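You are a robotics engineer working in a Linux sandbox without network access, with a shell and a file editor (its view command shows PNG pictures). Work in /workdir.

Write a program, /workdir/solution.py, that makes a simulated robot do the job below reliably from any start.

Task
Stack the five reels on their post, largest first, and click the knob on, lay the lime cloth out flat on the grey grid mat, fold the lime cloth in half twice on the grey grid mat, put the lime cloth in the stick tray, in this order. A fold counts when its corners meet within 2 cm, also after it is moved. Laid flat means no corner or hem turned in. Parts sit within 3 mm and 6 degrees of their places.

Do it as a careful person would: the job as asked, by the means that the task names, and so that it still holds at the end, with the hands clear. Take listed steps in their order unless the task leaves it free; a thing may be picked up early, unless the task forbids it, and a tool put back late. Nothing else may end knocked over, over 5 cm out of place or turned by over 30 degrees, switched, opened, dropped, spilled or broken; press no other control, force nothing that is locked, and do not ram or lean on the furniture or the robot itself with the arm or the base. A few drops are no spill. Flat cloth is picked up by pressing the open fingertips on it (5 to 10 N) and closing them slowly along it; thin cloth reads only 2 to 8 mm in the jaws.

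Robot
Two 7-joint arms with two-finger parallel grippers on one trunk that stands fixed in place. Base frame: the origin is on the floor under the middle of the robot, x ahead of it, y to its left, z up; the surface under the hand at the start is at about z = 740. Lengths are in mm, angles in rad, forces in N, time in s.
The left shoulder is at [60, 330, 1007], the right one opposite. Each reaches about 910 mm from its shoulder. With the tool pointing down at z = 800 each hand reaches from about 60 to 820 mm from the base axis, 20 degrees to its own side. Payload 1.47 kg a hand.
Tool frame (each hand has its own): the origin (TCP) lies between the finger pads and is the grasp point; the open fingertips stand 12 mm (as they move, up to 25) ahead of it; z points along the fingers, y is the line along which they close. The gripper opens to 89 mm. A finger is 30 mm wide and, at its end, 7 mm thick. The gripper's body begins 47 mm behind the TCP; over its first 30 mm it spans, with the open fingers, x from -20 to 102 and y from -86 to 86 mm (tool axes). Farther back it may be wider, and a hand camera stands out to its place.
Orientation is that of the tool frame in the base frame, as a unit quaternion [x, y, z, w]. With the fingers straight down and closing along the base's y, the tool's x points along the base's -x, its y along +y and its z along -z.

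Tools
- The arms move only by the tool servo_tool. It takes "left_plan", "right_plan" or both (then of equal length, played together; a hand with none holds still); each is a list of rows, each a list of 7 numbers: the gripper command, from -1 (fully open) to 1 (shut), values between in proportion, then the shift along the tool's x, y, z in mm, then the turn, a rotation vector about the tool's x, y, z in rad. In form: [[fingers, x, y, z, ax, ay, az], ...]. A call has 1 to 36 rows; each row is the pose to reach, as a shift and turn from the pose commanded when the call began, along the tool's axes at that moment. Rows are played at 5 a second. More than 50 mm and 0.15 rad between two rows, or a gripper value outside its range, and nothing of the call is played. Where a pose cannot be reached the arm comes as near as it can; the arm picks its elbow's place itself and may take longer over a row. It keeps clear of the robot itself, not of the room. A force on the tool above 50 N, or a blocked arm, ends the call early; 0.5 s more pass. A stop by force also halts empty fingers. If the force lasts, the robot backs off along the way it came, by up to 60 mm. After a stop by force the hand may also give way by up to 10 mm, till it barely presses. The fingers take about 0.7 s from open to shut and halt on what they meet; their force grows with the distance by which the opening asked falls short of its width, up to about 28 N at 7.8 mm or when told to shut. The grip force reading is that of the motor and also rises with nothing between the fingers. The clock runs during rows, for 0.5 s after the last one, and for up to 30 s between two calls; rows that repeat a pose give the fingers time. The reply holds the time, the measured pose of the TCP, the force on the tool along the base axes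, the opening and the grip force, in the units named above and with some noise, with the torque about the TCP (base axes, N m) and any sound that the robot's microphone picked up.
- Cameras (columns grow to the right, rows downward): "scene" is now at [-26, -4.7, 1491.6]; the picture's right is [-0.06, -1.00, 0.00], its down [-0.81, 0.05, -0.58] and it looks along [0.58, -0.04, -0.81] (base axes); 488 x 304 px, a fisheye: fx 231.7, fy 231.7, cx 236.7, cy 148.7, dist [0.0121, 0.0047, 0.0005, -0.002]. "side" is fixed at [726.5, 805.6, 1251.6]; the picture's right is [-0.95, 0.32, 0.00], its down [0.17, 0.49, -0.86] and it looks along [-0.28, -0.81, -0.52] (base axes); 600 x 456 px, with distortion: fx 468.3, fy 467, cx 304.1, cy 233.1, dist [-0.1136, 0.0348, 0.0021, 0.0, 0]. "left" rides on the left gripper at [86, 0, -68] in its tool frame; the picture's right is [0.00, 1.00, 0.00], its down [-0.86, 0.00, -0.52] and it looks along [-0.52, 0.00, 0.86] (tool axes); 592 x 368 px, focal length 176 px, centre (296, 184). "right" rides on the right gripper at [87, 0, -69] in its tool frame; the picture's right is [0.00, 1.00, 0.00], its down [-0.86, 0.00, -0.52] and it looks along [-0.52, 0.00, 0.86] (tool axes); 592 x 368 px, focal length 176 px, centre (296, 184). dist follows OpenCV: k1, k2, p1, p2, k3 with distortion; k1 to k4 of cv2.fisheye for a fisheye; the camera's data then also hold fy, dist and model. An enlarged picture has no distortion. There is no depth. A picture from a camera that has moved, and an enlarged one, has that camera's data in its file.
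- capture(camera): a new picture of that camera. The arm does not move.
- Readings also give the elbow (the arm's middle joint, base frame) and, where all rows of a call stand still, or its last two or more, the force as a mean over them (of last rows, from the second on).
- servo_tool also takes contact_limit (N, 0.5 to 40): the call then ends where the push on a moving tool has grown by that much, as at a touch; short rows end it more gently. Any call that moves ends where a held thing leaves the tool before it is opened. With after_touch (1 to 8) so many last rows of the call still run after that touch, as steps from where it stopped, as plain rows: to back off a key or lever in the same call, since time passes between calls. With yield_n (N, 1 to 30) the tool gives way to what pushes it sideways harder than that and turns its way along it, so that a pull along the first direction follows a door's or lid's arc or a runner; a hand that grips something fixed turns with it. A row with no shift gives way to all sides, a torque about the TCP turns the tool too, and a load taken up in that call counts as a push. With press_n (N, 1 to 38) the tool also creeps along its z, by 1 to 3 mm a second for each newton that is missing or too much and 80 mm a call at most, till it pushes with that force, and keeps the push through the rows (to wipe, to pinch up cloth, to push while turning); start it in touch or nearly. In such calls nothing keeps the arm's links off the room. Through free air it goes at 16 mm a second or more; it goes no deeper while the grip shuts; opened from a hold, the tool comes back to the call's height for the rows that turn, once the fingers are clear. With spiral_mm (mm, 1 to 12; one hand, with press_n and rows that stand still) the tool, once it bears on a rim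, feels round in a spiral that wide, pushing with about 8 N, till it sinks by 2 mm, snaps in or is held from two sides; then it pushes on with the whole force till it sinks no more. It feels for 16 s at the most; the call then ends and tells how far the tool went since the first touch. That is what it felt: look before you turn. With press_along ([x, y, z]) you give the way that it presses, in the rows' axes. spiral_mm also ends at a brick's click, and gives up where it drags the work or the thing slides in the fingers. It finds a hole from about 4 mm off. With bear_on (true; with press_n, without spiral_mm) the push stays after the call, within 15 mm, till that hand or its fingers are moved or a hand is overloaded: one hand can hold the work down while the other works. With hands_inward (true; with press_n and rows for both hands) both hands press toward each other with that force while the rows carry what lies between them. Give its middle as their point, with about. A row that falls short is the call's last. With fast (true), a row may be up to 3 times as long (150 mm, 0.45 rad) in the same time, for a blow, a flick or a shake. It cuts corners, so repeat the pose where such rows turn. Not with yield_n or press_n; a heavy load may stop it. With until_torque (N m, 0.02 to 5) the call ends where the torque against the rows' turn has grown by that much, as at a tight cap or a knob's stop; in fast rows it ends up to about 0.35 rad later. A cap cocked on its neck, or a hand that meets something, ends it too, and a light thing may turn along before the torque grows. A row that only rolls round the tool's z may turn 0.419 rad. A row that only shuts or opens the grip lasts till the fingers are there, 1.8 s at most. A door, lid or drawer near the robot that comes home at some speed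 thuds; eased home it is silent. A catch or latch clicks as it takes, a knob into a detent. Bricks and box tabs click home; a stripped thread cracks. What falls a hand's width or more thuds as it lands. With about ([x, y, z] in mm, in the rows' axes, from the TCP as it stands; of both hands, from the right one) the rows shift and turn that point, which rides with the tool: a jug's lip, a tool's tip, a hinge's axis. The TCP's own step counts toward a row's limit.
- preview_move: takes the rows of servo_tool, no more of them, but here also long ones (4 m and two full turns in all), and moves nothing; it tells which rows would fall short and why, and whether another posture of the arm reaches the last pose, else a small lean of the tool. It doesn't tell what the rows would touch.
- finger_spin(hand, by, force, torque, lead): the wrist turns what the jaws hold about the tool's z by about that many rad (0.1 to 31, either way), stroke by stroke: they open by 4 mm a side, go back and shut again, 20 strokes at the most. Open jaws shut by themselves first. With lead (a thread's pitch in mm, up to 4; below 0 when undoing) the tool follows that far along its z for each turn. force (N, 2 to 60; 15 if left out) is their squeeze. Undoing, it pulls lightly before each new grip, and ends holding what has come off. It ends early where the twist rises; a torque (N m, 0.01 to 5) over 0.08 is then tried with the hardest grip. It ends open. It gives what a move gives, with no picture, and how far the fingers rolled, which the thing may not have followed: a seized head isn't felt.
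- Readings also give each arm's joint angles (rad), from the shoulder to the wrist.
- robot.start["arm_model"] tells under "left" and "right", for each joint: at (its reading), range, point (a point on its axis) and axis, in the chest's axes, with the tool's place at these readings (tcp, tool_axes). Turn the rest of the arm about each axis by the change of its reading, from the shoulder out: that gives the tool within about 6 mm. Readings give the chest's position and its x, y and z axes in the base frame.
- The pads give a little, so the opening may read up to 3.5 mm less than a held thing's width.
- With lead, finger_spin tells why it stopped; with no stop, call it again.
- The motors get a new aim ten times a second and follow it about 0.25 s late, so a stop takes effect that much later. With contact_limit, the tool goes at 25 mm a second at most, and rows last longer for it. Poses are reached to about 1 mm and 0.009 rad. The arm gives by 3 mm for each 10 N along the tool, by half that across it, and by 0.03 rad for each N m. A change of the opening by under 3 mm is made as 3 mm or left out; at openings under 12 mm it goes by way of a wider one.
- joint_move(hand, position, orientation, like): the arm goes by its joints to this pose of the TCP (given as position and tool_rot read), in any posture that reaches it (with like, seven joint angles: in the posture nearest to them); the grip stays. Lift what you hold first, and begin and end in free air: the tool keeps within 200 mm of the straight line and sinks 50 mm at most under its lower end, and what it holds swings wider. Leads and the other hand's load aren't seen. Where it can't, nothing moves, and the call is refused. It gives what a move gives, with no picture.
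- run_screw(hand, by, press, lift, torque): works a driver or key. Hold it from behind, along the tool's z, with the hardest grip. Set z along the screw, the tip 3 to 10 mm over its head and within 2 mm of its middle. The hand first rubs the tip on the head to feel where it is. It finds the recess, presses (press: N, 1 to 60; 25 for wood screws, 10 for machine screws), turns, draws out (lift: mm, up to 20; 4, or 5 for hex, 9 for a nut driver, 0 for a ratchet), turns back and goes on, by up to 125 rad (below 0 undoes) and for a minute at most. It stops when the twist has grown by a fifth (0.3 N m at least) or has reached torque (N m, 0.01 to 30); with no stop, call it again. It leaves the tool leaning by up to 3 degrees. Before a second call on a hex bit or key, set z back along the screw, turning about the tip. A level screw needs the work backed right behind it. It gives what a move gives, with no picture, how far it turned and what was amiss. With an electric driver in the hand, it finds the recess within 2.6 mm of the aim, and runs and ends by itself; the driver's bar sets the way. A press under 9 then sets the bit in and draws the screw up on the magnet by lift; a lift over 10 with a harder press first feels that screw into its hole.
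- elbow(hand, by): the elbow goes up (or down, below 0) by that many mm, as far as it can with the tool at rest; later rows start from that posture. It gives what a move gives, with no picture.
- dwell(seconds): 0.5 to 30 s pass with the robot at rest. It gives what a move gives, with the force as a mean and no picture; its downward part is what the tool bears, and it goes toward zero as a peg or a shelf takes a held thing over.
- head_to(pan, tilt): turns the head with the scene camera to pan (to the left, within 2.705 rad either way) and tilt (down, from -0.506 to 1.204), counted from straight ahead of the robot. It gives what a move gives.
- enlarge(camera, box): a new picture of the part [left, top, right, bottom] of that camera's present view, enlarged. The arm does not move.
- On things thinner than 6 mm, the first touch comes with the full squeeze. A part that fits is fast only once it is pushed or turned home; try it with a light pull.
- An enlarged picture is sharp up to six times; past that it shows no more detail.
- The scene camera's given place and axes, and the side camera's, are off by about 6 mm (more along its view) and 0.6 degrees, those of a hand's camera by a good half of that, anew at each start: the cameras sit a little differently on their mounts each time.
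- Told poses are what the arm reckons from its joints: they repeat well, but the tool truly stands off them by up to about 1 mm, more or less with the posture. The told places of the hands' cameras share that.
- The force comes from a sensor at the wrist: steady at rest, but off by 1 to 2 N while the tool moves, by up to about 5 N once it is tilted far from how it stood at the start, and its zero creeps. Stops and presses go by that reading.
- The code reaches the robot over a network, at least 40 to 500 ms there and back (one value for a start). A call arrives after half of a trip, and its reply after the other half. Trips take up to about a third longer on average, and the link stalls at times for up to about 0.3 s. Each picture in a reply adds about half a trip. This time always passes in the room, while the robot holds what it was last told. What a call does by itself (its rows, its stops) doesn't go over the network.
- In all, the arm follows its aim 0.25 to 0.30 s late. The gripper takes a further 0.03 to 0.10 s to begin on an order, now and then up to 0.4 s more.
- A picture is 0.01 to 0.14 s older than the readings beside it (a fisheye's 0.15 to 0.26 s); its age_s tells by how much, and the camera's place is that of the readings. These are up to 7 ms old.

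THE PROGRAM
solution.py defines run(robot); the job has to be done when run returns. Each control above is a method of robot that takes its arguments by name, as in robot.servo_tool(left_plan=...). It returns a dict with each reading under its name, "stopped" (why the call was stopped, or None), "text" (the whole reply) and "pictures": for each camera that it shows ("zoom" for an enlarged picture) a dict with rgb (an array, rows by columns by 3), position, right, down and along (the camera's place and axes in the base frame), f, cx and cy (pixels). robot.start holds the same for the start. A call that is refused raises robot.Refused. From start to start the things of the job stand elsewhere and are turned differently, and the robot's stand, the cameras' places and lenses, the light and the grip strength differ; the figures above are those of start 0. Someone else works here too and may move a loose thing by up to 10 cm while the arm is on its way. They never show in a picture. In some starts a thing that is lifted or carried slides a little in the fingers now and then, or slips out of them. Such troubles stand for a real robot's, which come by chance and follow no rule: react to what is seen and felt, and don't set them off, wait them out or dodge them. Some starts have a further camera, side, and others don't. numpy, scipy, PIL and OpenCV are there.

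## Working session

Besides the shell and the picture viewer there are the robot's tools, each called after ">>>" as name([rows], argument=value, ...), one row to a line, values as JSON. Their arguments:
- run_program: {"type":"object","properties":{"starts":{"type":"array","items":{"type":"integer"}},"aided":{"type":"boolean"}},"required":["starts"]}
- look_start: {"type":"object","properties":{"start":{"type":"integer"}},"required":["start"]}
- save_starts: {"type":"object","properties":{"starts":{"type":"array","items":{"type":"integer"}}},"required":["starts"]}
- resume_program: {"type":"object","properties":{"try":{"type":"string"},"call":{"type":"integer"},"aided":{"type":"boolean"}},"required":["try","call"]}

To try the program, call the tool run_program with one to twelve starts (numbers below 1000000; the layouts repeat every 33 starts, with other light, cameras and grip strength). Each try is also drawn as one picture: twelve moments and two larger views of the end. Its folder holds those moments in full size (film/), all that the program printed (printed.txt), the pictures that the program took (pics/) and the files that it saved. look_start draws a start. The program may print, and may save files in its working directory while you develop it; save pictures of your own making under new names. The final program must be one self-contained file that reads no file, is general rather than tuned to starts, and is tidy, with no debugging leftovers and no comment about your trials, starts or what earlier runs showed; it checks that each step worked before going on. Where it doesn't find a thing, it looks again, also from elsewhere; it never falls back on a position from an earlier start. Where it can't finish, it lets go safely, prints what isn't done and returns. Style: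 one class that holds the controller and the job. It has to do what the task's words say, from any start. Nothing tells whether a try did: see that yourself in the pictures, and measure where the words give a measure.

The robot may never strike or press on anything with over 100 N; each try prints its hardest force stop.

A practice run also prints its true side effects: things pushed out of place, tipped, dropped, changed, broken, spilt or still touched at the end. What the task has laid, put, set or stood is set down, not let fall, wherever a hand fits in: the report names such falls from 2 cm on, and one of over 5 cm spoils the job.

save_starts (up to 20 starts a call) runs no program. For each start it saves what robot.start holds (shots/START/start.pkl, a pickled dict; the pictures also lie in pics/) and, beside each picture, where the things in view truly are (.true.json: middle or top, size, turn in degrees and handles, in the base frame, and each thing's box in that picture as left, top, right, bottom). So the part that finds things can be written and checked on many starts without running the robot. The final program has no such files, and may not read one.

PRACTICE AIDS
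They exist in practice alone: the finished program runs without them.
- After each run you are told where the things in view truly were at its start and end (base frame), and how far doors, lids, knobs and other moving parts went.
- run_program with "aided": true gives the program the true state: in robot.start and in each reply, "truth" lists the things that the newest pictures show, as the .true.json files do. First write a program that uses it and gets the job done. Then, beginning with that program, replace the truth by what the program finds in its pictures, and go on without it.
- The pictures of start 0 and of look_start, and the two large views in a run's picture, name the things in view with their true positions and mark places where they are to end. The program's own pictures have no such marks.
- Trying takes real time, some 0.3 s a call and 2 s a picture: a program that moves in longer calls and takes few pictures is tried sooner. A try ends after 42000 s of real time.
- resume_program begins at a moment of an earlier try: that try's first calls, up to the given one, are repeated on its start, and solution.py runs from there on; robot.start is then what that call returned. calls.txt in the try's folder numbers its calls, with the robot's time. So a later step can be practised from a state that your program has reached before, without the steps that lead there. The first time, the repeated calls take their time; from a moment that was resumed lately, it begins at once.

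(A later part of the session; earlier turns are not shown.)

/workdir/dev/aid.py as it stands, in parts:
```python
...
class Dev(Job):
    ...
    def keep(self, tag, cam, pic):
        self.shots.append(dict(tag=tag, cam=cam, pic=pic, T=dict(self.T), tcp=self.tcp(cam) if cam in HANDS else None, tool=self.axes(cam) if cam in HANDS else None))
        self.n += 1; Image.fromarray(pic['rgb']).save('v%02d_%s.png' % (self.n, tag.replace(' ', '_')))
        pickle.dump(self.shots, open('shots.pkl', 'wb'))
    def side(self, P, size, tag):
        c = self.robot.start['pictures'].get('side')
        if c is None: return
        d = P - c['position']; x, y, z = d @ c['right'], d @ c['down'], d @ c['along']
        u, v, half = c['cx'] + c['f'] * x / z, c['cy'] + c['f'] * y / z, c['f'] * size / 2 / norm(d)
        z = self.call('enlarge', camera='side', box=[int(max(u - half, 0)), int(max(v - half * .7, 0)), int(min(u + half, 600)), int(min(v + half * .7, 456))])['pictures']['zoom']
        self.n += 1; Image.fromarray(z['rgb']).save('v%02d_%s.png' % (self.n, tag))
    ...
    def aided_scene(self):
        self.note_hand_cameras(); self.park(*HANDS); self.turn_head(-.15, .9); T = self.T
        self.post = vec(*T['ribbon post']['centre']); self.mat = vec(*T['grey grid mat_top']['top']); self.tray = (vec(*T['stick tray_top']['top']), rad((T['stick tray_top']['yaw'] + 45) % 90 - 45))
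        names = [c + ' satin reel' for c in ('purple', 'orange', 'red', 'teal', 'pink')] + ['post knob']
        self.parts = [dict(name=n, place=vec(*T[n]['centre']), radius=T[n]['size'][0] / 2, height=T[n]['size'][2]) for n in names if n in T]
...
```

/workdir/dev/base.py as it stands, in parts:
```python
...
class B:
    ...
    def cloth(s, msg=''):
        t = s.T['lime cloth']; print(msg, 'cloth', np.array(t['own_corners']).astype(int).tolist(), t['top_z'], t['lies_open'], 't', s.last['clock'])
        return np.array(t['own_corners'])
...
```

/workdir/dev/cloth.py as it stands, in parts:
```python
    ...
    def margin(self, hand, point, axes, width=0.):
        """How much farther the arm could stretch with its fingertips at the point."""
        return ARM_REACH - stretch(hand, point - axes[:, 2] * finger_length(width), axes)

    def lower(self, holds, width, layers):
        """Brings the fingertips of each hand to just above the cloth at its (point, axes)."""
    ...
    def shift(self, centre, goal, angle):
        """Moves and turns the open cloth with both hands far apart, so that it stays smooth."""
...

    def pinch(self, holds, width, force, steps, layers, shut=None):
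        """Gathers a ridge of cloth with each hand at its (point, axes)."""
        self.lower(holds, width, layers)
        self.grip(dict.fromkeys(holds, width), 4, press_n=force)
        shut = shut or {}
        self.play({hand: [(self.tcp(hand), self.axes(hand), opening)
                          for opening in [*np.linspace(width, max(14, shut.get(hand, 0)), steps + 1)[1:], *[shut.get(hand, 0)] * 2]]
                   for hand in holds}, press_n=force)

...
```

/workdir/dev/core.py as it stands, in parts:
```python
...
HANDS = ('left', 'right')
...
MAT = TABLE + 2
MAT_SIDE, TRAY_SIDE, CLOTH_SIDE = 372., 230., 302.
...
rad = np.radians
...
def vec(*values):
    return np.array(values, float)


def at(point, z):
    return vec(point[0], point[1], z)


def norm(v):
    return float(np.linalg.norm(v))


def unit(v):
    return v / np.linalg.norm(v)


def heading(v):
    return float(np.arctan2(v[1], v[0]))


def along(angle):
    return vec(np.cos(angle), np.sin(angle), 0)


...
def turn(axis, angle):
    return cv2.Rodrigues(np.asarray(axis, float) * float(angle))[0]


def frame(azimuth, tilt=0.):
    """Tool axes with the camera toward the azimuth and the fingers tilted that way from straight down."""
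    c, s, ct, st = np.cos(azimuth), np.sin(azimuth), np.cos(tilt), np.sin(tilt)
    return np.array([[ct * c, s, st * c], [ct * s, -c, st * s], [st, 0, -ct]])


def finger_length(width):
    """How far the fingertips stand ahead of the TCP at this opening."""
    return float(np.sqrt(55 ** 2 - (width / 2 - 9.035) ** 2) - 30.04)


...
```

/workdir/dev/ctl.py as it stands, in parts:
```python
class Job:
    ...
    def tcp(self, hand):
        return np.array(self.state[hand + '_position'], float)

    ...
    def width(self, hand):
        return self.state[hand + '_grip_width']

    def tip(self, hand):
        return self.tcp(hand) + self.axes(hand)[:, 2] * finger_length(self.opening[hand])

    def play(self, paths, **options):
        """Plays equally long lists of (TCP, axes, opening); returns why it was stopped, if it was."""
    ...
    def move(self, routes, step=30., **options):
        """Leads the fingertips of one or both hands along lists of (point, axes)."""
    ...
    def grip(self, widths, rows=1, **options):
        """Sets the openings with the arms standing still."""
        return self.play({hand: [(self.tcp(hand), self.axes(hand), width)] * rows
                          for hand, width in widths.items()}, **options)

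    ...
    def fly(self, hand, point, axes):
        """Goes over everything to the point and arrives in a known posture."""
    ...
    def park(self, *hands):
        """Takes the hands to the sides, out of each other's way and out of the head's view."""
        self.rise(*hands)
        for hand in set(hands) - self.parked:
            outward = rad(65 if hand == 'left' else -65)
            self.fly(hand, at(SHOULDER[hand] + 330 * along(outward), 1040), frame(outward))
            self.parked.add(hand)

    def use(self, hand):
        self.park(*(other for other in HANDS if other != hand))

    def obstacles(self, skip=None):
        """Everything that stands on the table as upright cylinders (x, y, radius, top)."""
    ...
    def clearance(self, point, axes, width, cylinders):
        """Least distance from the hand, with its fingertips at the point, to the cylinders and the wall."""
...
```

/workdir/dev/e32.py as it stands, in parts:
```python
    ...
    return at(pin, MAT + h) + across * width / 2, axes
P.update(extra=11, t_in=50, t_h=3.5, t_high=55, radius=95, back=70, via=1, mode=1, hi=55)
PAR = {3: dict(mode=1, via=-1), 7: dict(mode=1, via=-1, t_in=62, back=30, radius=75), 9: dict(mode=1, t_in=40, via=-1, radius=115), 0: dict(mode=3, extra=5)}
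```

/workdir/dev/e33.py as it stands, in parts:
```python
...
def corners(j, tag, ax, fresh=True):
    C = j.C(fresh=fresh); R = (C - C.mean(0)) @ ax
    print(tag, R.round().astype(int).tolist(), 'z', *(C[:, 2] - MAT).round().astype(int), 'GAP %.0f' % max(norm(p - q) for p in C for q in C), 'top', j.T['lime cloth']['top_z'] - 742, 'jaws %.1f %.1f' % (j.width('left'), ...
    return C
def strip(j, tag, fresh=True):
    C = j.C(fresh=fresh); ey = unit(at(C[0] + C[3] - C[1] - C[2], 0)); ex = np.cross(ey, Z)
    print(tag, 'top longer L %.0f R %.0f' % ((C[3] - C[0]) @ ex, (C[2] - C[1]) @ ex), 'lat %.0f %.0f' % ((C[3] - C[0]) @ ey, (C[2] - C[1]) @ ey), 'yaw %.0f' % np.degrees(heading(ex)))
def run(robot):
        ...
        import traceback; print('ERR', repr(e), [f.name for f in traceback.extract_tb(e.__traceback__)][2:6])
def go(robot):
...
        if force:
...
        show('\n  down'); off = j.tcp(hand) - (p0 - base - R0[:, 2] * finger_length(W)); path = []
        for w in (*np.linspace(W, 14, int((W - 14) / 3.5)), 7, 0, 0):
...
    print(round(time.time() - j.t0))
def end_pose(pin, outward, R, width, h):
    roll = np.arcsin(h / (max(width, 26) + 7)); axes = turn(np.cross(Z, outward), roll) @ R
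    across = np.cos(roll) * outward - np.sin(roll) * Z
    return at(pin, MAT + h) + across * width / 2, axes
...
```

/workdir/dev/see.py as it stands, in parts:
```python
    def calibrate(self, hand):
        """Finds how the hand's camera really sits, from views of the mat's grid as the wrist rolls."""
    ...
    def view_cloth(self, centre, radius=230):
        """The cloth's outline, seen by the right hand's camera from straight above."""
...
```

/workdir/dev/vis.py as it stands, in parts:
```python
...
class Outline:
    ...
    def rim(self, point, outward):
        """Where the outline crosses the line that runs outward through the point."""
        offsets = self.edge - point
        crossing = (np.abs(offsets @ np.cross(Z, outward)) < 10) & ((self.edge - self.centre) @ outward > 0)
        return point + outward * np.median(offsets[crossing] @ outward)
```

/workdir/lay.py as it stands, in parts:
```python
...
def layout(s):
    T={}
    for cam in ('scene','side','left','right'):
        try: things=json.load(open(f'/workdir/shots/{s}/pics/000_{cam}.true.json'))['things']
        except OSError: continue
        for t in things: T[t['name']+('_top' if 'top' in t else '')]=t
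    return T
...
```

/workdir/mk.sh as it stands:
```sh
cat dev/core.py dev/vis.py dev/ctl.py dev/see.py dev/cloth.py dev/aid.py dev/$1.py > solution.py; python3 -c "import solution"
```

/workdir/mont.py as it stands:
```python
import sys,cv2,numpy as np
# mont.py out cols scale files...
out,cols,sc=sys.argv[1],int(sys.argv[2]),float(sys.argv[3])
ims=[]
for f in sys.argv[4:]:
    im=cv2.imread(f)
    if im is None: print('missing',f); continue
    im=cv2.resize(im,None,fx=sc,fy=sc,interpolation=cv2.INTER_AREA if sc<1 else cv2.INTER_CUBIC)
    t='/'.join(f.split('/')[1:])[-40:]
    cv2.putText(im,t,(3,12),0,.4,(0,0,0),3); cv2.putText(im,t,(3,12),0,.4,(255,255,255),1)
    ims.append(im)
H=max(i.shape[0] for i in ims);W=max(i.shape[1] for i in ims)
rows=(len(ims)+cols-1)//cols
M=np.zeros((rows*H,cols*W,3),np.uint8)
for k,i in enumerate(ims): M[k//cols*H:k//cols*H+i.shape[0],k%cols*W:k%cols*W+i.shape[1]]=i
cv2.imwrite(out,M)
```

View /workdir/pics/m.png

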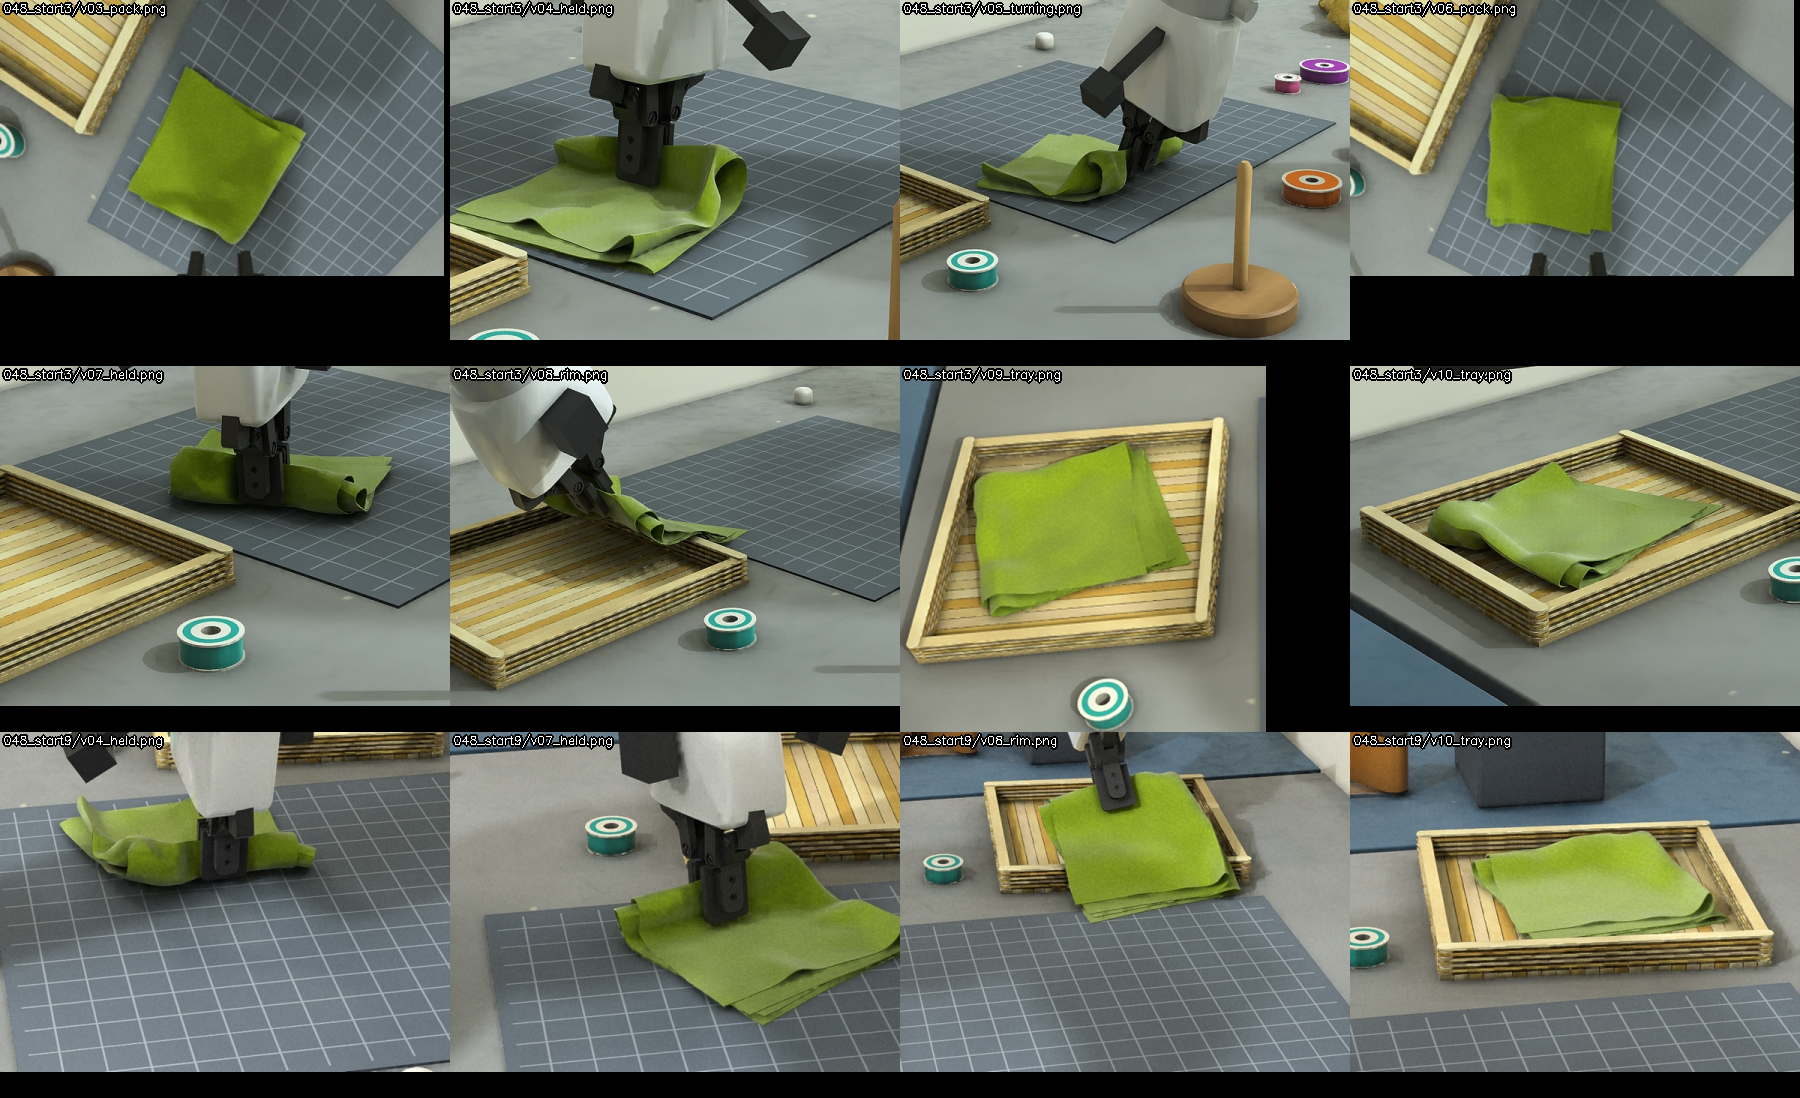

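```bash
cd /workdir
grep -n "enlarge\|capture" runs/048_start3/calls.txt | sed -n 1,24p | cut -c1-110
python3 - <<'E'
s=open('/workdir/dev/e32.py').read()
head=s[:s.index("def go(robot):")]
tail=s[s.index("def end_pose"):s.index("P.update(extra")]
mid='''def go(robot):
    j = Dev(robot); j.aided_scene(); j.parts = []; j.stacked = 5; mat = j.mat; hand = 'right'
    j.calibrate(hand); centre = j.C().mean(0) + vec(-70, -70, 0); outward = -Y
    for V in VARS:
        o = j.view_cloth(centre, 150); c = o.corners(outward); outward = np.cross(unit(c[3] - c[2]), Z); edge = o.rim(c[2:].mean(0), outward)
        C0 = j.C(fresh=0)[[0, 3, 2, 1]]; print(V, 'long', ((C0 - C0[0]) @ -outward).round().astype(int), end=' ')
        def show(tag): d = (j.C()[[0, 3, 2, 1]] - C0) @ -outward; print(tag, d.round().astype(int), end=' ')
        depth, h, force, slide = V; W = depth + 8; pin = edge - depth * outward; R = frame(heading(outward) - np.pi / 2)
        roll_h = h if force else 0; base = Z * (0 if force else h)
        p0, R0 = end_pose(pin, outward, R, W, roll_h); p0 = p0 + base
        j.fly(hand, p0 + 45 * Z, R0); j.grip({hand: W}); j.move({hand: [(p0 + (4 if force else 0) * Z, R0)] * 3})
        f0, t0 = vec(*j.state[hand + '_ft_force']), vec(*j.state[hand + '_torque']); opt = dict(press_n=force) if force else {}
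        if force:
            j.grip({hand: W}, 8, **opt); f, t = vec(*j.state[hand + '_ft_force']) - f0, vec(*j.state[hand + '_torque']) - t0
            print('z %.1f lever %.0f/%.0f' % (j.tip(hand)[2] - p0[2], -((t * 1000 - np.cross(-Z * finger_length(W), f)) @ np.cross(Z, outward)) / f[2], W / 2), end=' ')
        show('\\n  down'); off = j.tcp(hand) - (p0 - base - R0[:, 2] * finger_length(W)); path = []
        for w in (*np.linspace(W, 14, int((W - 14) / 3.5)), 7, 0, 0):
            p, Q = end_pose(pin - slide * outward * (W - w) / W, outward, R, max(w, 4), roll_h); path.append((p - Q[:, 2] * finger_length(w) + off, Q, w))
        j.play({hand: path}, **opt); show('shut'); w0 = j.width(hand); j.side(edge, 220, 'held')
        Rl = turn(np.cross(Z, outward), -rad(0)) @ turn(np.cross(Z, outward), rad(25)) @ R; tip = j.tip(hand)
        j.move({hand: [(at(tip + 15 * outward, MAT + 25), R), (at(tip + 30 * outward, MAT + 40), Rl), (at(tip + 55 * outward, MAT + 12), Rl)]}, 10)
        w1 = j.width(hand); j.grip({hand: 22}); j.go(hand, j.tip(hand) - 60 * Rl[:, 2], step=15)
        C = j.C()[[0, 3, 2, 1]]; d = (C - C0) @ -outward; print('end', (d - d[0]).round().astype(int), 'side', (((C - C0) - (C - C0)[0]) @ np.cross(Z, outward)).round().astype(int), 'jaws %.1f %.1f' % (w0, w1))
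        centre = tip - 5 * outward
    print(round(time.time() - j.t0))
'''
open('/workdir/dev/e33.py','w').write(head+mid+tail+"VARS = [(45, 1.5, 8, 0), (35, 7, 0, 0), (40, 5, 0, 20), (35, 0, 6, 0)]\n")
E
sh mk.sh e33
```

```text
1:1 0.1 s capture
2:2 0.1 s capture
7:7 9.8 s capture
11:11 14.4 s enlarge
13:13 17.7 s enlarge
15:15 19.4 s enlarge
17:17 22.7 s enlarge
19:19 24.3 s enlarge
21:21 30.2 s enlarge
22:22 30.5 s capture
24:24 33.0 s enlarge
38:38 57.7 s enlarge
49:49 90.7 s capture
61:61 114.0 s enlarge
70:70 130.3 s capture
71:71 130.4 s enlarge
73:73 136.4 s enlarge
75:75 140.3 s capture
81:81 147.2 s enlarge
91:91 166.0 s capture
92:92 166.1 s enlarge
94:94 170.5 s capture
95:95 170.5 s enlarge
97:97 174.4 s capture
```

>>> resume_program(try="048_start3", call=61, aided=true)

```text
start 3: the program ran to its end; ended at 198 s after 60 calls; force stops 0; side effects: none; picture: runs/049_start3/film.png
truly, at the start (base frame, mm): ribbon post middle [318.0, 161.0, 794.0], turned -91.0 degrees; purple satin reel middle [535.0, -385.0, 748.0], turned 10.0 degrees; orange satin reel middle [374.0, -50.0, 748.0], turned -8.0 degrees; red satin reel middle [377.0, -178.0, 748.0], turned 31.0 degrees; teal satin reel middle [489.0, 247.0, 748.0], turned -4.0 degrees; pink satin reel middle [544.0, -313.0, 748.0], turned 133.0 degrees; post knob middle [877.0, -278.0, 750.0], turned -115.0 degrees; lime cloth middle [628.0, -20.0, 742.0], its own corners [[460.0, 125.0, 743.0], [483.0, -177.0, 743.0], [786.0, -159.0, 743.0], [763.0, 142.0, 745.0]], 100% lying open; grey grid mat top [635.0, -55.0, 742.0], turned 90.0 degrees; stick tray top [666.0, 278.0, 744.0], turned -92.0 degrees; stick tray middle [666.0, 278.0, 752.0], turned -92.0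 degrees
truly, at the end (base frame, mm): ribbon post middle [318.0, 161.0, 794.0], turned -91.0 degrees; purple satin reel middle [535.0, -385.0, 748.0], turned 10.0 degrees; orange satin reel middle [374.0, -50.0, 748.0], turned -8.0 degrees; red satin reel middle [377.0, -178.0, 748.0], turned 31.0 degrees; teal satin reel middle [489.0, 247.0, 748.0], turned -4.0 degrees; pink satin reel middle [544.0, -313.0, 748.0], turned 133.0 degrees; post knob middle [877.0, -278.0, 750.0], turned -115.0 degrees; lime cloth middle [600.0, -58.0, 747.0], its own corners [[645.0, 43.0, 743.0], [658.0, 14.0, 747.0], [649.0, 30.0, 745.0], [643.0, 30.0, 744.0]], 26% lying open; grey grid mat top [635.0, -55.0, 742.0], turned 90.0 degrees; stick tray top [666.0, 278.0, 744.0], turned -92.0 degrees; red tape gun middle [466.0, 594.0, 769.0], turned 10.0 degrees; stick tray middle [666.0, 278.0, 752.0], turned -92.0 degrees; brown shipping carton back bottom flap middle [408.0, 820.0, 752.0], turned to 0.0 degrees (shut 90.0, open 0.0)
truly, parts that move: brown shipping carton right bottom flap turns from 90 (shut) to 0 (open) degrees: -0 at the start, -0 to -0 on the way, -0 at the end; brown shipping carton back bottom flap turns from 90 (shut) to 0 (open) degrees: 0 at the start, 0 to 0 on the way, 0 at the end
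(45, 1.5, 8, 0) long [ 0 -5 -1 -6] z -0.0 lever 2/26 
  down [0 1 1 1] shut [3 3 3 4] end [  0  -6  -9 -19] side [ 0  1 -1  3] jaws 7.6 3.2
(35, 7, 0, 0) long [  0 -10 -10 -26] 
  down [0 0 0 0] shut [5 5 4 5] end [ 0 -2 -3 -5] side [0 2 2 5] jaws 3.6 3.6
(40, 5, 0, 20) long [  0 -12 -14 -31] ERR Failed('the right arm finds no way to a pose') ['fly']
```

```bash
cd /workdir
cp dev/cloth.py dev/cloth_v2.py; python3 - <<'E'
s=open('/workdir/dev/cloth.py').read()
head=s[:s.index("    def pinch(self")]
new='''    def room(self, routes, width):
        """The least that is left of reach and of distance to things along these routes."""
        cylinders = self.obstacles()
        return min(min(self.margin(hand, *pose, width), self.clearance(*pose, width, cylinders) - 8)
                   for hand, route in routes.items() for pose in route)

    def let_go(self, width, *hands):
        self.grip(dict.fromkeys(hands, width))
        self.move({hand: [(self.tip(hand) - 60 * self.axes(hand)[:, 2], self.axes(hand))] for hand in hands}, 15)

    def pinch(self, holds, width):
        """Gathers a ridge of flat cloth with each hand at its (point, axes)."""
        self.lower(holds, width, 1)
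        self.grip(dict.fromkeys(holds, width), 4, press_n=7)
        self.play({hand: [(self.tcp(hand), self.axes(hand), opening) for opening in (*np.linspace(width, 14, 5)[1:], 0, 0)]
                   for hand in holds}, press_n=7)

    def fold_first(self, outline):
        """Pinches the middles of the side hems, lifts till both halves hang, and lays them down toward the robot."""
        near_left, near_right, far_right, far_left = outline.corners(X)
        ahead = unit(far_left + far_right - near_left - near_right)
        left, azimuth = np.cross(Z, ahead), heading(ahead) - np.pi / 2
        points = {'left': outline.rim((near_left + far_left) / 2 + P['b1l'] * ahead, left) - 23 * left,
                  'right': outline.rim((near_right + far_right) / 2 + P['b1r'] * ahead, -left) + 26 * left}
        steps = [(None, 60, 0), (None, 126, 12), (None, 161, 25), (206, 158, 25), (186, 144, 25), (126, 121, 25),
                 (86, 86, 25), (30, 28, 25), (0, 8, 25)]
        options = []
        for pitch, back in product(rad(np.arange(0, 41, 4)), range(60, 151, 15)):
            holds = {'right': (points['right'], frame(azimuth)), 'left': (points['left'], frame(azimuth, pitch))}
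            end = (self.mat - outline.centre) @ ahead - back
            routes = {hand: [(at(point + (0 if run is None else end + run) * ahead, MAT + height), turn(left, -rad(lean)) @ axes)
                             for run, height, lean in steps] for hand, (point, axes) in holds.items()}
            room = min(self.room(routes, 18), self.margin('left', *holds['left'], 40))
            options.append((10 * min(room, 5) - 100 * pitch + .1 * back, holds, routes))
        _, holds, routes = max(options, key=lambda option: option[0])
        self.pinch(holds, 40)
        self.move(routes, 12)
        self.let_go(18, *HANDS)
        return (routes['left'][-1][0] + routes['right'][-1][0]) / 2 + 68 * ahead

    def take_tube(self, hand, pin, outward, axes):
        """The inner finger pins both layers while the outer one pushes the fold up against it."""
        def pose(width):
            roll = np.arcsin(P['h'] / (max(width, 26) + 7))
            rolled = turn(np.cross(Z, outward), roll) @ axes
            return at(pin, MAT + P['h']) + (np.cos(roll) * outward - np.sin(roll) * Z) * max(width, 4) / 2, rolled
        width = P['d'] + 9
        point, rolled = pose(width)
        self.fly(hand, point + 45 * Z, rolled)
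        self.grip({hand: width})
        self.go(hand, point + 4 * Z, rolled)
        self.grip({hand: width}, 6, press_n=6)
        sunk, path = self.tip(hand) - point, []
        for opening in (*np.linspace(width, 14, int((width - 10) / 3.5))[1:], 7, 0, 0):
            point, rolled = pose(opening)
            path.append((point + sunk - rolled[:, 2] * finger_length(opening), rolled, opening))
        self.play({hand: path}, press_n=6)

    def fold_second(self, outline):
        """Takes the left end of the fold and swings it in a half circle over the hems onto the right end."""
        hand = 'right'
        near_left, near_right, far_right, far_left = outline.corners(X)
        left = unit(near_left - near_right)
        ahead = np.cross(left, Z)
        start = outline.rim(outline.rim(near_left + 20 * ahead, left) - 26 * left, -ahead) + P['d'] * ahead
        end = outline.rim(outline.rim(near_right + 20 * ahead, -left) + 26 * left, -ahead) + P['d_end'] * ahead - P['extra'] * left
        self.use(hand)
        self.take_tube(hand, start, -ahead, frame(heading(left)))
        self.note('tube')
        route = []
        for angle in np.linspace(0, np.pi, 13)[1:]:
            radial = np.cos(angle) * left + np.sin(angle) * ahead
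            point = (start + end) / 2 + np.cos(angle) * (start - end) / 2 + 100 * np.sin(angle) * ahead
            height = np.interp(angle, [0, .6, 1.2, 2.2, 2.9, np.pi], [8, 44, 55, 55, 24, 12])
            lean = np.interp(angle, [0, 1, np.pi], [0, 15, 25])
            route.append((at(point, MAT + height), turn(radial, rad(lean)) @ frame(heading(radial))))
        self.move({hand: route}, 12)
        self.let_go(18, hand)
        return end + 50 * left + 65 * ahead

    def to_tray(self, outline):
        """Takes the middle of the second fold and draws the pack over the rim into the tray."""
        hand, (tray, yaw) = 'left', self.tray
        corners, entry = outline.corners(Y), along(yaw + np.pi / 2)
        outward = np.cross(unit(corners[3] - corners[2]), Z)
        edge = outline.rim(corners[2:].mean(0) + P['t_side'] * np.cross(outward, Z), outward)

        def leaning(way, lean, pitch):
            return turn(np.cross(Z, way), rad(lean)) @ frame(heading(way) - np.pi / 2, rad(pitch))
        lean, depth = P['t_lean'], P['t_in']
        width = (depth + 9) / np.cos(rad(lean))
        pitch = next((pitch for pitch in range(0, 30, 3) if self.margin(hand, edge, leaning(outward, lean, pitch), width) > 5), 30)
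        axes = leaning(outward, lean, pitch)
        across, low = axes[:, 1] * np.sign(axes[:, 1] @ outward), P['t_low'] + 7 * np.sin(rad(lean)) + 15 * np.sin(rad(pitch))

        def pose(opening):
            gap = max(opening, 4)
            point = at(edge - depth * outward + gap * np.cos(rad(lean)) * outward, MAT + low) - across * gap / 2
            return point - axes[:, 2] * finger_length(opening), axes, opening
        self.use(hand)
        point = pose(width)[0] + axes[:, 2] * finger_length(width)
        self.fly(hand, point + 50 * Z, axes)
        self.grip({hand: width})
        self.go(hand, point, axes, 15)
        self.play({hand: [pose(opening) for opening in (width, *np.linspace(width, 14, int((width - 10) / 3.5))[1:], 7, 0, 0)]})
        self.note('loop', pitch)
        tip, before, high = self.tip(hand), at(tray, MAT) - (TRAY_SIDE / 2 + 35) * entry, P['t_high']
        way = unit(at(before - 25 * entry - tip, 0))
        route = [(tip + 15 * outward, 14, outward, 30, pitch), (tip + 40 * way, 14, way, 30, pitch), (before - 35 * entry, 20, way, 30, pitch)]
        route += [(tray + run * entry, height, entry, lean, 8) for run, height, lean in
                  ((-150, high, 35), (-60, high, 35), (0, high - 10, 35), (35, 28, 30), (58, 14, 30))]
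        route = [(at(point, MAT + height), leaning(*pose)) for point, height, *pose in route]
        self.move({hand: route[:3]}, 12)
        self.note('dragged')
        self.move({hand: route[3:]}, 12)
        self.let_go(22, hand)
'''
open('/workdir/dev/cloth.py','w').write(head+new)
E
cat > dev/e34.py <<'E'
P = dict(b1l=1.5, b1r=-1, d=24, h=1., d_end=14, extra=2, t_lean=30, t_in=25, t_low=.5, t_high=55, t_side=0)
def corners(j, tag, fresh=True):
    C = j.C(fresh=fresh)[[1, 2, 3, 0]]; R = (C - C[0])[1:]
    print(tag, 'long', *(-R[:, 1]).round().astype(int), 'hemward', *R[:, 0].round().astype(int), 'GAP %.0f' % max(norm(p - q) for p in C for q in C), 'jaws %.1f %.1f' % (j.width('left'), j.width('right')))
    return C
def strip(j, tag, fresh=True):
    C = j.C(fresh=fresh); ey = unit(at(C[0] + C[3] - C[1] - C[2], 0)); ex = np.cross(ey, Z)
    print(tag, 'far-near L %.0f R %.0f' % ((C[3] - C[0]) @ ex, (C[2] - C[1]) @ ex), 'lat %.0f %.0f' % ((C[3] - C[0]) @ ey, (C[2] - C[1]) @ ey), 'at', (C[[0, 3]].mean(0) - j.mat)[:2].round(), 'jaws %.1f' % j.width('right'))
def run(robot):
    try: go(robot)
    except Exception as e:
        import traceback; print('ERR', repr(e), [f.name for f in traceback.extract_tb(e.__traceback__)][2:6])
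def go(robot):
    j = Dev(robot); j.aided_scene(); j.parts = []; j.stacked = 5; mat = j.mat; n = j.layout(); P.update(PAR.get(n, {})); print(PAR.get(n))
    look = j.look; j.tag = 'look'
    def note(tag, *a):
        if tag == 'tube': strip(j, tag); j.side(j.tip('right'), 200, tag)
        else: corners(j, tag + str(a or '')); j.side(j.tip('left'), 260, tag)
    j.note = note
    def spy(cam, p, r):
        pic = look(cam, p, r); j.keep(j.tag, cam, pic); return pic
    j.calibrate('right'); j.look = spy
    o = j.view_cloth(j.C().mean(0), 240); C = o.corners(along(rad(12))); a = heading(C[2] + C[3] - C[0] - C[1])
    j.shift(C.mean(0), mat + vec(-12, 10 if mat[1] > -150 else 18, 0), rad(3) - a)
    c = j.fold_first(j.view_cloth(mat)); j.tag = 'strip'
    o = j.view_cloth(c, 190); strip(j, 'F1', 0); c = j.fold_second(o); j.tag = 'pack'
    o = j.view_cloth(c, 150); corners(j, 'F2', 0); j.to_tray(o)
    j.park('left'); C = corners(j, 'TRAY'); print((C.mean(0) - j.tray[0])[:2].round()); j.keep('tray', 'scene', look('scene', j.tray[0], 150))
PAR = {3: dict(), 9: dict(t_in=18, d=30, d_end=20, h=.5), 7: dict(t_lean=45, t_in=22), 22: dict(t_in=30)}
E
sh mk.sh e34
```

```text
(no output)
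```

>>> run_program(starts=[3,9,7,22], aided=true)

```text
start 3: the program ran to its end; ended at 163 s after 89 calls; force stops 0; side effects: none; picture: runs/050_start3/film.png
truly, at the start (base frame, mm): ribbon post middle [318.0, 161.0, 794.0], turned -91.0 degrees; purple satin reel middle [535.0, -385.0, 748.0], turned 10.0 degrees; orange satin reel middle [374.0, -50.0, 748.0], turned -8.0 degrees; red satin reel middle [377.0, -178.0, 748.0], turned 31.0 degrees; teal satin reel middle [489.0, 247.0, 748.0], turned -4.0 degrees; pink satin reel middle [544.0, -313.0, 748.0], turned 133.0 degrees; post knob middle [877.0, -278.0, 750.0], turned -115.0 degrees; lime cloth middle [628.0, -20.0, 742.0], its own corners [[460.0, 125.0, 743.0], [483.0, -177.0, 743.0], [786.0, -159.0, 743.0], [763.0, 142.0, 745.0]], 100% lying open; grey grid mat top [635.0, -55.0, 742.0], turned 90.0 degrees; stick tray top [666.0, 278.0, 744.0], turned -92.0 degrees; stick tray middle [666.0, 278.0, 752.0], turned -92.0 degrees
truly, at the end (base frame, mm): ribbon post middle [318.0, 161.0, 794.0], turned -91.0 degrees; purple satin reel middle [535.0, -385.0, 748.0], turned 10.0 degrees; orange satin reel middle [374.0, -50.0, 748.0], turned -8.0 degrees; red satin reel middle [377.0, -178.0, 748.0], turned 31.0 degrees; teal satin reel middle [489.0, 247.0, 748.0], turned -4.0 degrees; pink satin reel middle [544.0, -313.0, 748.0], turned 133.0 degrees; post knob middle [877.0, -278.0, 750.0], turned -115.0 degrees; lime cloth middle [667.0, 276.0, 748.0], its own corners [[752.0, 206.0, 747.0], [736.0, 204.0, 745.0], [735.0, 203.0, 745.0], [737.0, 207.0, 746.0]], 27% lying open; grey grid mat top [635.0, -55.0, 742.0], turned 90.0 degrees; stick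 tray top [666.0, 278.0, 744.0], turned -92.0 degrees; brown shipping carton right bottom flap middle [412.0, 785.0, 745.0], turned to -0.0 degrees (shut 90.0, open 0.0); red tape gun middle [466.0, 594.0, 769.0], turned 10.0 degrees; brown shipping carton back bottom flap middle [408.0, 820.0, 752.0], turned to 0.0 degrees (shut 90.0, open 0.0)
truly, parts that move: brown shipping carton right bottom flap turns from 90 (shut) to 0 (open) degrees: -0 at the start, -0 to -0 on the way, -0 at the end; brown shipping carton back bottom flap turns from 90 (shut) to 0 (open) degrees: 0 at the start, 0 to 0 on the way, 0 at the end; brown shipping carton right top flap turns from 90 (shut) to 0 (open) degrees: -0 at the start, -0 to -0 on the way, -0 at the end
{}
F1 far-near L -3 R -2 lat -5 -4 at [-32. 160.] jaws 18.0
tube far-near L -4 R -2 lat -6 -3 at [-32. 162.] jaws 7.6
F2 long 4 6 13 hemward -2 1 12 GAP 18 jaws 18.0 18.0
loop(0,) long 4 6 7 hemward -2 1 14 GAP 16 jaws 12.0 18.0
dragged long 2 2 9 hemward -3 -1 10 GAP 15 jaws 11.6 18.0
TRAY long 1 -3 -2 hemward -1 1 16 GAP 17 jaws 21.6 18.0
[ 74. -73.]

start 9: the program ran to its end; ended at 179 s after 90 calls; force stops 0; side effects: none; picture: runs/050_start9/film.png
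truly, at the start (base frame, mm): ribbon post middle [397.0, 255.0, 794.0], turned -34.0 degrees; purple satin reel middle [553.0, -371.0, 748.0], turned 69.0 degrees; orange satin reel middle [419.0, 4.0, 748.0], turned 179.0 degrees; red satin reel middle [310.0, -262.0, 748.0], turned -68.0 degrees; teal satin reel middle [595.0, 181.0, 748.0], turned -41.0 degrees; pink satin reel middle [894.0, -367.0, 748.0], turned 137.0 degrees; post knob middle [711.0, -328.0, 750.0], turned -4.0 degrees; lime cloth middle [724.0, -100.0, 742.0], its own corners [[547.0, 34.0, 743.0], [590.0, -266.0, 743.0], [891.0, -228.0, 741.0], [848.0, 71.0, 745.0]], 100% lying open; grey grid mat top [685.0, -105.0, 742.0], turned 90.0 degrees; stick tray top [765.0, 238.0, 744.0], turned -95.0 degrees; stick tray middle [765.0, 238.0, 752.0], turned -95.0 degrees; yellow painting t-shirt middle [640.0, -719.0, 765.0], its own corners (two of the hem, then the upper outer ends) [[630.0, -742.0, 741.0], [624.0, -719.0, 793.0], [590.0, -803.0, 741.0], [600.0, -623.0, 741.0]], the middle of its top edge [767.0, -780.0, 747.0], 21% lying open; red tape gun middle [516.0, 544.0, 769.0], turned 10.0 degrees; shipping label middle [752.0, 525.0, 815.0], turned -90.0 degrees
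truly, at the end (base frame, mm): ribbon post middle [397.0, 255.0, 794.0], turned -34.0 degrees; purple satin reel middle [553.0, -371.0, 748.0], turned 69.0 degrees; orange satin reel middle [419.0, 4.0, 748.0], turned 179.0 degrees; red satin reel middle [310.0, -262.0, 748.0], turned -68.0 degrees; teal satin reel middle [595.0, 181.0, 748.0], turned -41.0 degrees; pink satin reel middle [894.0, -367.0, 748.0], turned 137.0 degrees; post knob middle [711.0, -328.0, 750.0], turned -4.0 degrees; lime cloth middle [769.0, 236.0, 748.0], its own corners [[853.0, 163.0, 745.0], [839.0, 167.0, 745.0], [840.0, 166.0, 746.0], [826.0, 156.0, 746.0]], 27% lying open; grey grid mat top [685.0, -105.0, 742.0], turned 90.0 degrees; stick tray top [765.0, 238.0, 744.0], turned -95.0 degrees; brown shipping carton right bottom flap middle [462.0, 735.0, 745.0], turned to -0.0 degrees (shut 90.0, open 0.0); brown shipping carton back bottom flap middle [458.0, 770.0, 752.0], turned to 0.0 degrees (shut 90.0, open 0.0)
truly, parts that move: brown shipping carton right bottom flap turns from 90 (shut) to 0 (open) degrees: -0 at the start, -0 to -0 on the way, -0 at the end; brown shipping carton back bottom flap turns from 90 (shut) to 0 (open) degrees: 0 at the start, 0 to 0 on the way, 0 at the end; brown shipping carton right top flap turns from 90 (shut) to 0 (open) degrees: -0 at the start, -0 to -0 on the way, -0 at the end
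{'t_in': 18, 'd': 30, 'd_end': 20, 'h': 0.5}
F1 far-near L -4 R -0 lat -5 -4 at [-32. 162.] jaws 17.8
tube far-near L -6 R -0 lat -5 -3 at [-31. 164.] jaws 11.2
F2 long 5 20 18 hemward 0 -16 12 GAP 28 jaws 17.8 17.5
loop(0,) long 4 20 17 hemward -1 -17 11 GAP 28 jaws 2.8 17.5
  SHORT servo_tool left hand out of reach, approached as far as the arm can: row 12 (row 12: the arm is stretched; shor
dragged long 4 6 18 hemward -4 -24 0 GAP 27 jaws 2.4 17.5
TRAY long 1 11 4 hemward 1 -13 14 GAP 28 jaws 21.7 17.5
[ 74. -75.]

start 7: the program ran to its end; ended at 169 s after 89 calls; force stops 0; side effects: none; picture: runs/050_start7/film.png
truly, at the start (base frame, mm): ribbon post middle [380.0, 125.0, 794.0], turned 61.0 degrees; purple satin reel middle [544.0, -413.0, 748.0], turned -10.0 degrees; orange satin reel middle [396.0, 324.0, 748.0], turned 148.0 degrees; red satin reel middle [418.0, -192.0, 748.0], turned -58.0 degrees; teal satin reel middle [319.0, 295.0, 748.0], turned 52.0 degrees; pink satin reel middle [690.0, -275.0, 748.0], turned 98.0 degrees; post knob middle [479.0, -295.0, 750.0], turned -162.0 degrees; lime cloth middle [647.0, -50.0, 742.0], its own corners [[486.0, 103.0, 743.0], [495.0, -199.0, 743.0], [798.0, -197.0, 743.0], [790.0, 105.0, 745.0]], 100% lying open; grey grid mat top [635.0, -55.0, 742.0], turned 90.0 degrees; stick tray top [597.0, 295.0, 744.0], turned 93.0 degrees; stick tray middle [597.0, 295.0, 752.0], turned 93.0 degrees
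truly, at the end (base frame, mm): ribbon post middle [380.0, 125.0, 794.0], turned 61.0 degrees; purple satin reel middle [544.0, -413.0, 748.0], turned -10.0 degrees; orange satin reel middle [396.0, 324.0, 748.0], turned 148.0 degrees; red satin reel middle [418.0, -192.0, 748.0], turned -58.0 degrees; teal satin reel middle [319.0, 295.0, 748.0], turned 52.0 degrees; pink satin reel middle [690.0, -275.0, 748.0], turned 98.0 degrees; post knob middle [479.0, -295.0, 750.0], turned -162.0 degrees; lime cloth middle [601.0, 294.0, 748.0], its own corners [[694.0, 233.0, 748.0], [680.0, 236.0, 745.0], [680.0, 234.0, 746.0], [681.0, 235.0, 747.0]], 27% lying open; grey grid mat top [635.0, -55.0, 742.0], turned 90.0 degrees; stick tray top [597.0, 295.0, 744.0], turned 93.0 degrees; brown shipping carton right bottom flap middle [412.0, 785.0, 745.0], turned to -0.0 degrees (shut 90.0, open 0.0); red tape gun middle [466.0, 594.0, 769.0], turned 10.0 degrees; brown shipping carton back bottom flap middle [408.0, 820.0, 752.0], turned to 0.0 degrees (shut 90.0, open 0.0)
truly, parts that move: brown shipping carton right bottom flap turns from 90 (shut) to 0 (open) degrees: -0 at the start, -0 to -0 on the way, -0 at the end; brown shipping carton back bottom flap turns from 90 (shut) to 0 (open) degrees: 0 at the start, 0 to 0 on the way, 0 at the end; brown shipping carton right top flap turns from 90 (shut) to 0 (open) degrees: -0 at the start, -0 to -0 on the way, -0 at the end; brown shipping carton back top flap turns from 90 (shut) to 0 (open) degrees: 0 at the start, 0 to 0 on the way, 0 at the end
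{'t_lean': 45, 't_in': 22}
F1 far-near L -5 R 1 lat -5 -4 at [ -4. 166.] jaws 18.1
tube far-near L -6 R 1 lat -4 -3 at [ -2. 167.] jaws 1.9
F2 long 4 1 18 hemward 0 0 8 GAP 20 jaws 18.1 18.1
loop(0,) long 4 1 12 hemward 0 1 12 GAP 17 jaws 2.2 18.1
dragged long 4 1 9 hemward 0 1 12 GAP 15 jaws 2.2 18.1
TRAY long 2 1 3 hemward 0 1 14 GAP 15 jaws 22.6 18.1
[ 87. -60.]

start 22: the program ran to its end; ended at 168 s after 90 calls; force stops 0; side effects: none; picture: runs/050_start22/film.png
truly, at the start (base frame, mm): ribbon post middle [395.0, -245.0, 794.0], turned 93.0 degrees; purple satin reel middle [550.0, -499.0, 748.0], turned -56.0 degrees; orange satin reel middle [385.0, -111.0, 748.0], turned -160.0 degrees; red satin reel middle [405.0, -333.0, 748.0], turned -122.0 degrees; teal satin reel middle [381.0, 47.0, 748.0], turned -11.0 degrees; pink satin reel middle [481.0, -330.0, 748.0], turned -99.0 degrees; post knob middle [720.0, -520.0, 750.0], turned 20.0 degrees; lime cloth middle [691.0, -236.0, 742.0], its own corners [[540.0, -74.0, 743.0], [530.0, -376.0, 743.0], [833.0, -392.0, 743.0], [843.0, -90.0, 745.0]], 100% lying open; grey grid mat top [685.0, -255.0, 742.0], turned 90.0 degrees; stick tray top [773.0, 78.0, 744.0], turned -95.0 degrees; stick tray middle [773.0, 78.0, 752.0], turned -95.0 degrees
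truly, at the end (base frame, mm): ribbon post middle [395.0, -245.0, 794.0], turned 93.0 degrees; purple satin reel middle [550.0, -499.0, 748.0], turned -56.0 degrees; orange satin reel middle [385.0, -111.0, 748.0], turned -160.0 degrees; red satin reel middle [405.0, -333.0, 748.0], turned -122.0 degrees; teal satin reel middle [381.0, 47.0, 748.0], turned -11.0 degrees; pink satin reel middle [481.0, -330.0, 748.0], turned -99.0 degrees; post knob middle [720.0, -520.0, 750.0], turned 20.0 degrees; lime cloth middle [772.0, 74.0, 748.0], its own corners [[854.0, 8.0, 748.0], [838.0, -3.0, 745.0], [838.0, -7.0, 745.0], [839.0, 6.0, 747.0]], 27% lying open; grey grid mat top [685.0, -255.0, 742.0], turned 90.0 degrees; stick tray top [773.0, 78.0, 744.0], turned -95.0 degrees; brown shipping carton back bottom flap middle [458.0, 620.0, 752.0], turned to 0.0 degrees (shut 90.0, open 0.0); brown shipping carton right bottom flap middle [462.0, 585.0, 745.0], turned to -0.0 degrees (shut 90.0, open 0.0); brown shipping carton front bottom flap middle [458.0, 790.0, 742.0], turned to 0.0 degrees (shut 90.0, open 0.0)
truly, parts that move: brown shipping carton back bottom flap turns from 90 (shut) to 0 (open) degrees: 0 at the start, 0 to 0 on the way, 0 at the end; brown shipping carton right bottom flap turns from 90 (shut) to 0 (open) degrees: -0 at the start, -0 to -0 on the way, -0 at the end; brown shipping carton front bottom flap turns from 90 (shut) to 0 (open) degrees: 0 at the start, 0 to 0 on the way, 0 at the end; brown shipping carton left bottom flap turns from 90 (shut) to 0 (open) degrees: 0 at the start, 0 to 0 on the way, 0 at the end; brown shipping carton right top flap turns from 90 (shut) to 0 (open) degrees: -0 at the start, -0 to -0 on the way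, -0 at the end
{'t_in': 30}
  SHORT servo_tool left hand out of reach, approached as far as the arm can: row 2 (row 2: the arm is stretched; short 
  SHORT servo_tool left hand out of reach, approached as far as the arm can: row 1 (row 1: the arm is stretched; short 
  SHORT servo_tool left hand out of reach, approached as far as the arm can: row 2 (row 2: the arm is stretched; short 
F1 far-near L 0 R -1 lat -7 -3 at [-13. 168.] jaws 18.0
tube far-near L -2 R -1 lat -6 -2 at [-11. 170.] jaws 8.7
F2 long 4 4 14 hemward -2 1 10 GAP 17 jaws 18.0 18.0
loop(3,) long 4 3 4 hemward -2 0 14 GAP 16 jaws 10.5 18.0
  SHORT servo_tool left hand out of reach, approached as far as the arm can: row 4 (row 4: the arm is stretched; short 
dragged long 4 -4 -3 hemward -2 0 14 GAP 18 jaws 9.9 18.0
TRAY long 4 -9 -11 hemward 0 1 16 GAP 22 jaws 21.9 18.0
[ 69. -77.]
```

```bash
cd /workdir && python3 mont.py pics/m.png 4 0.75 runs/050_start{3,9,7,22}/v*tube.png runs/050_start{3,9,7,22}/v*pack.png runs/050_start{3,9,7,22}/v*loop.png; grep -n "enlarge" runs/050_start3/calls.txt | cut -d' ' -f1 | tr '\n' ' '
```

```text
11:11 13:13 15:15 17:17 19:19 21:21 24:24 38:38 55:55 63:63 70:70 79:79 82:82 89:89 
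```

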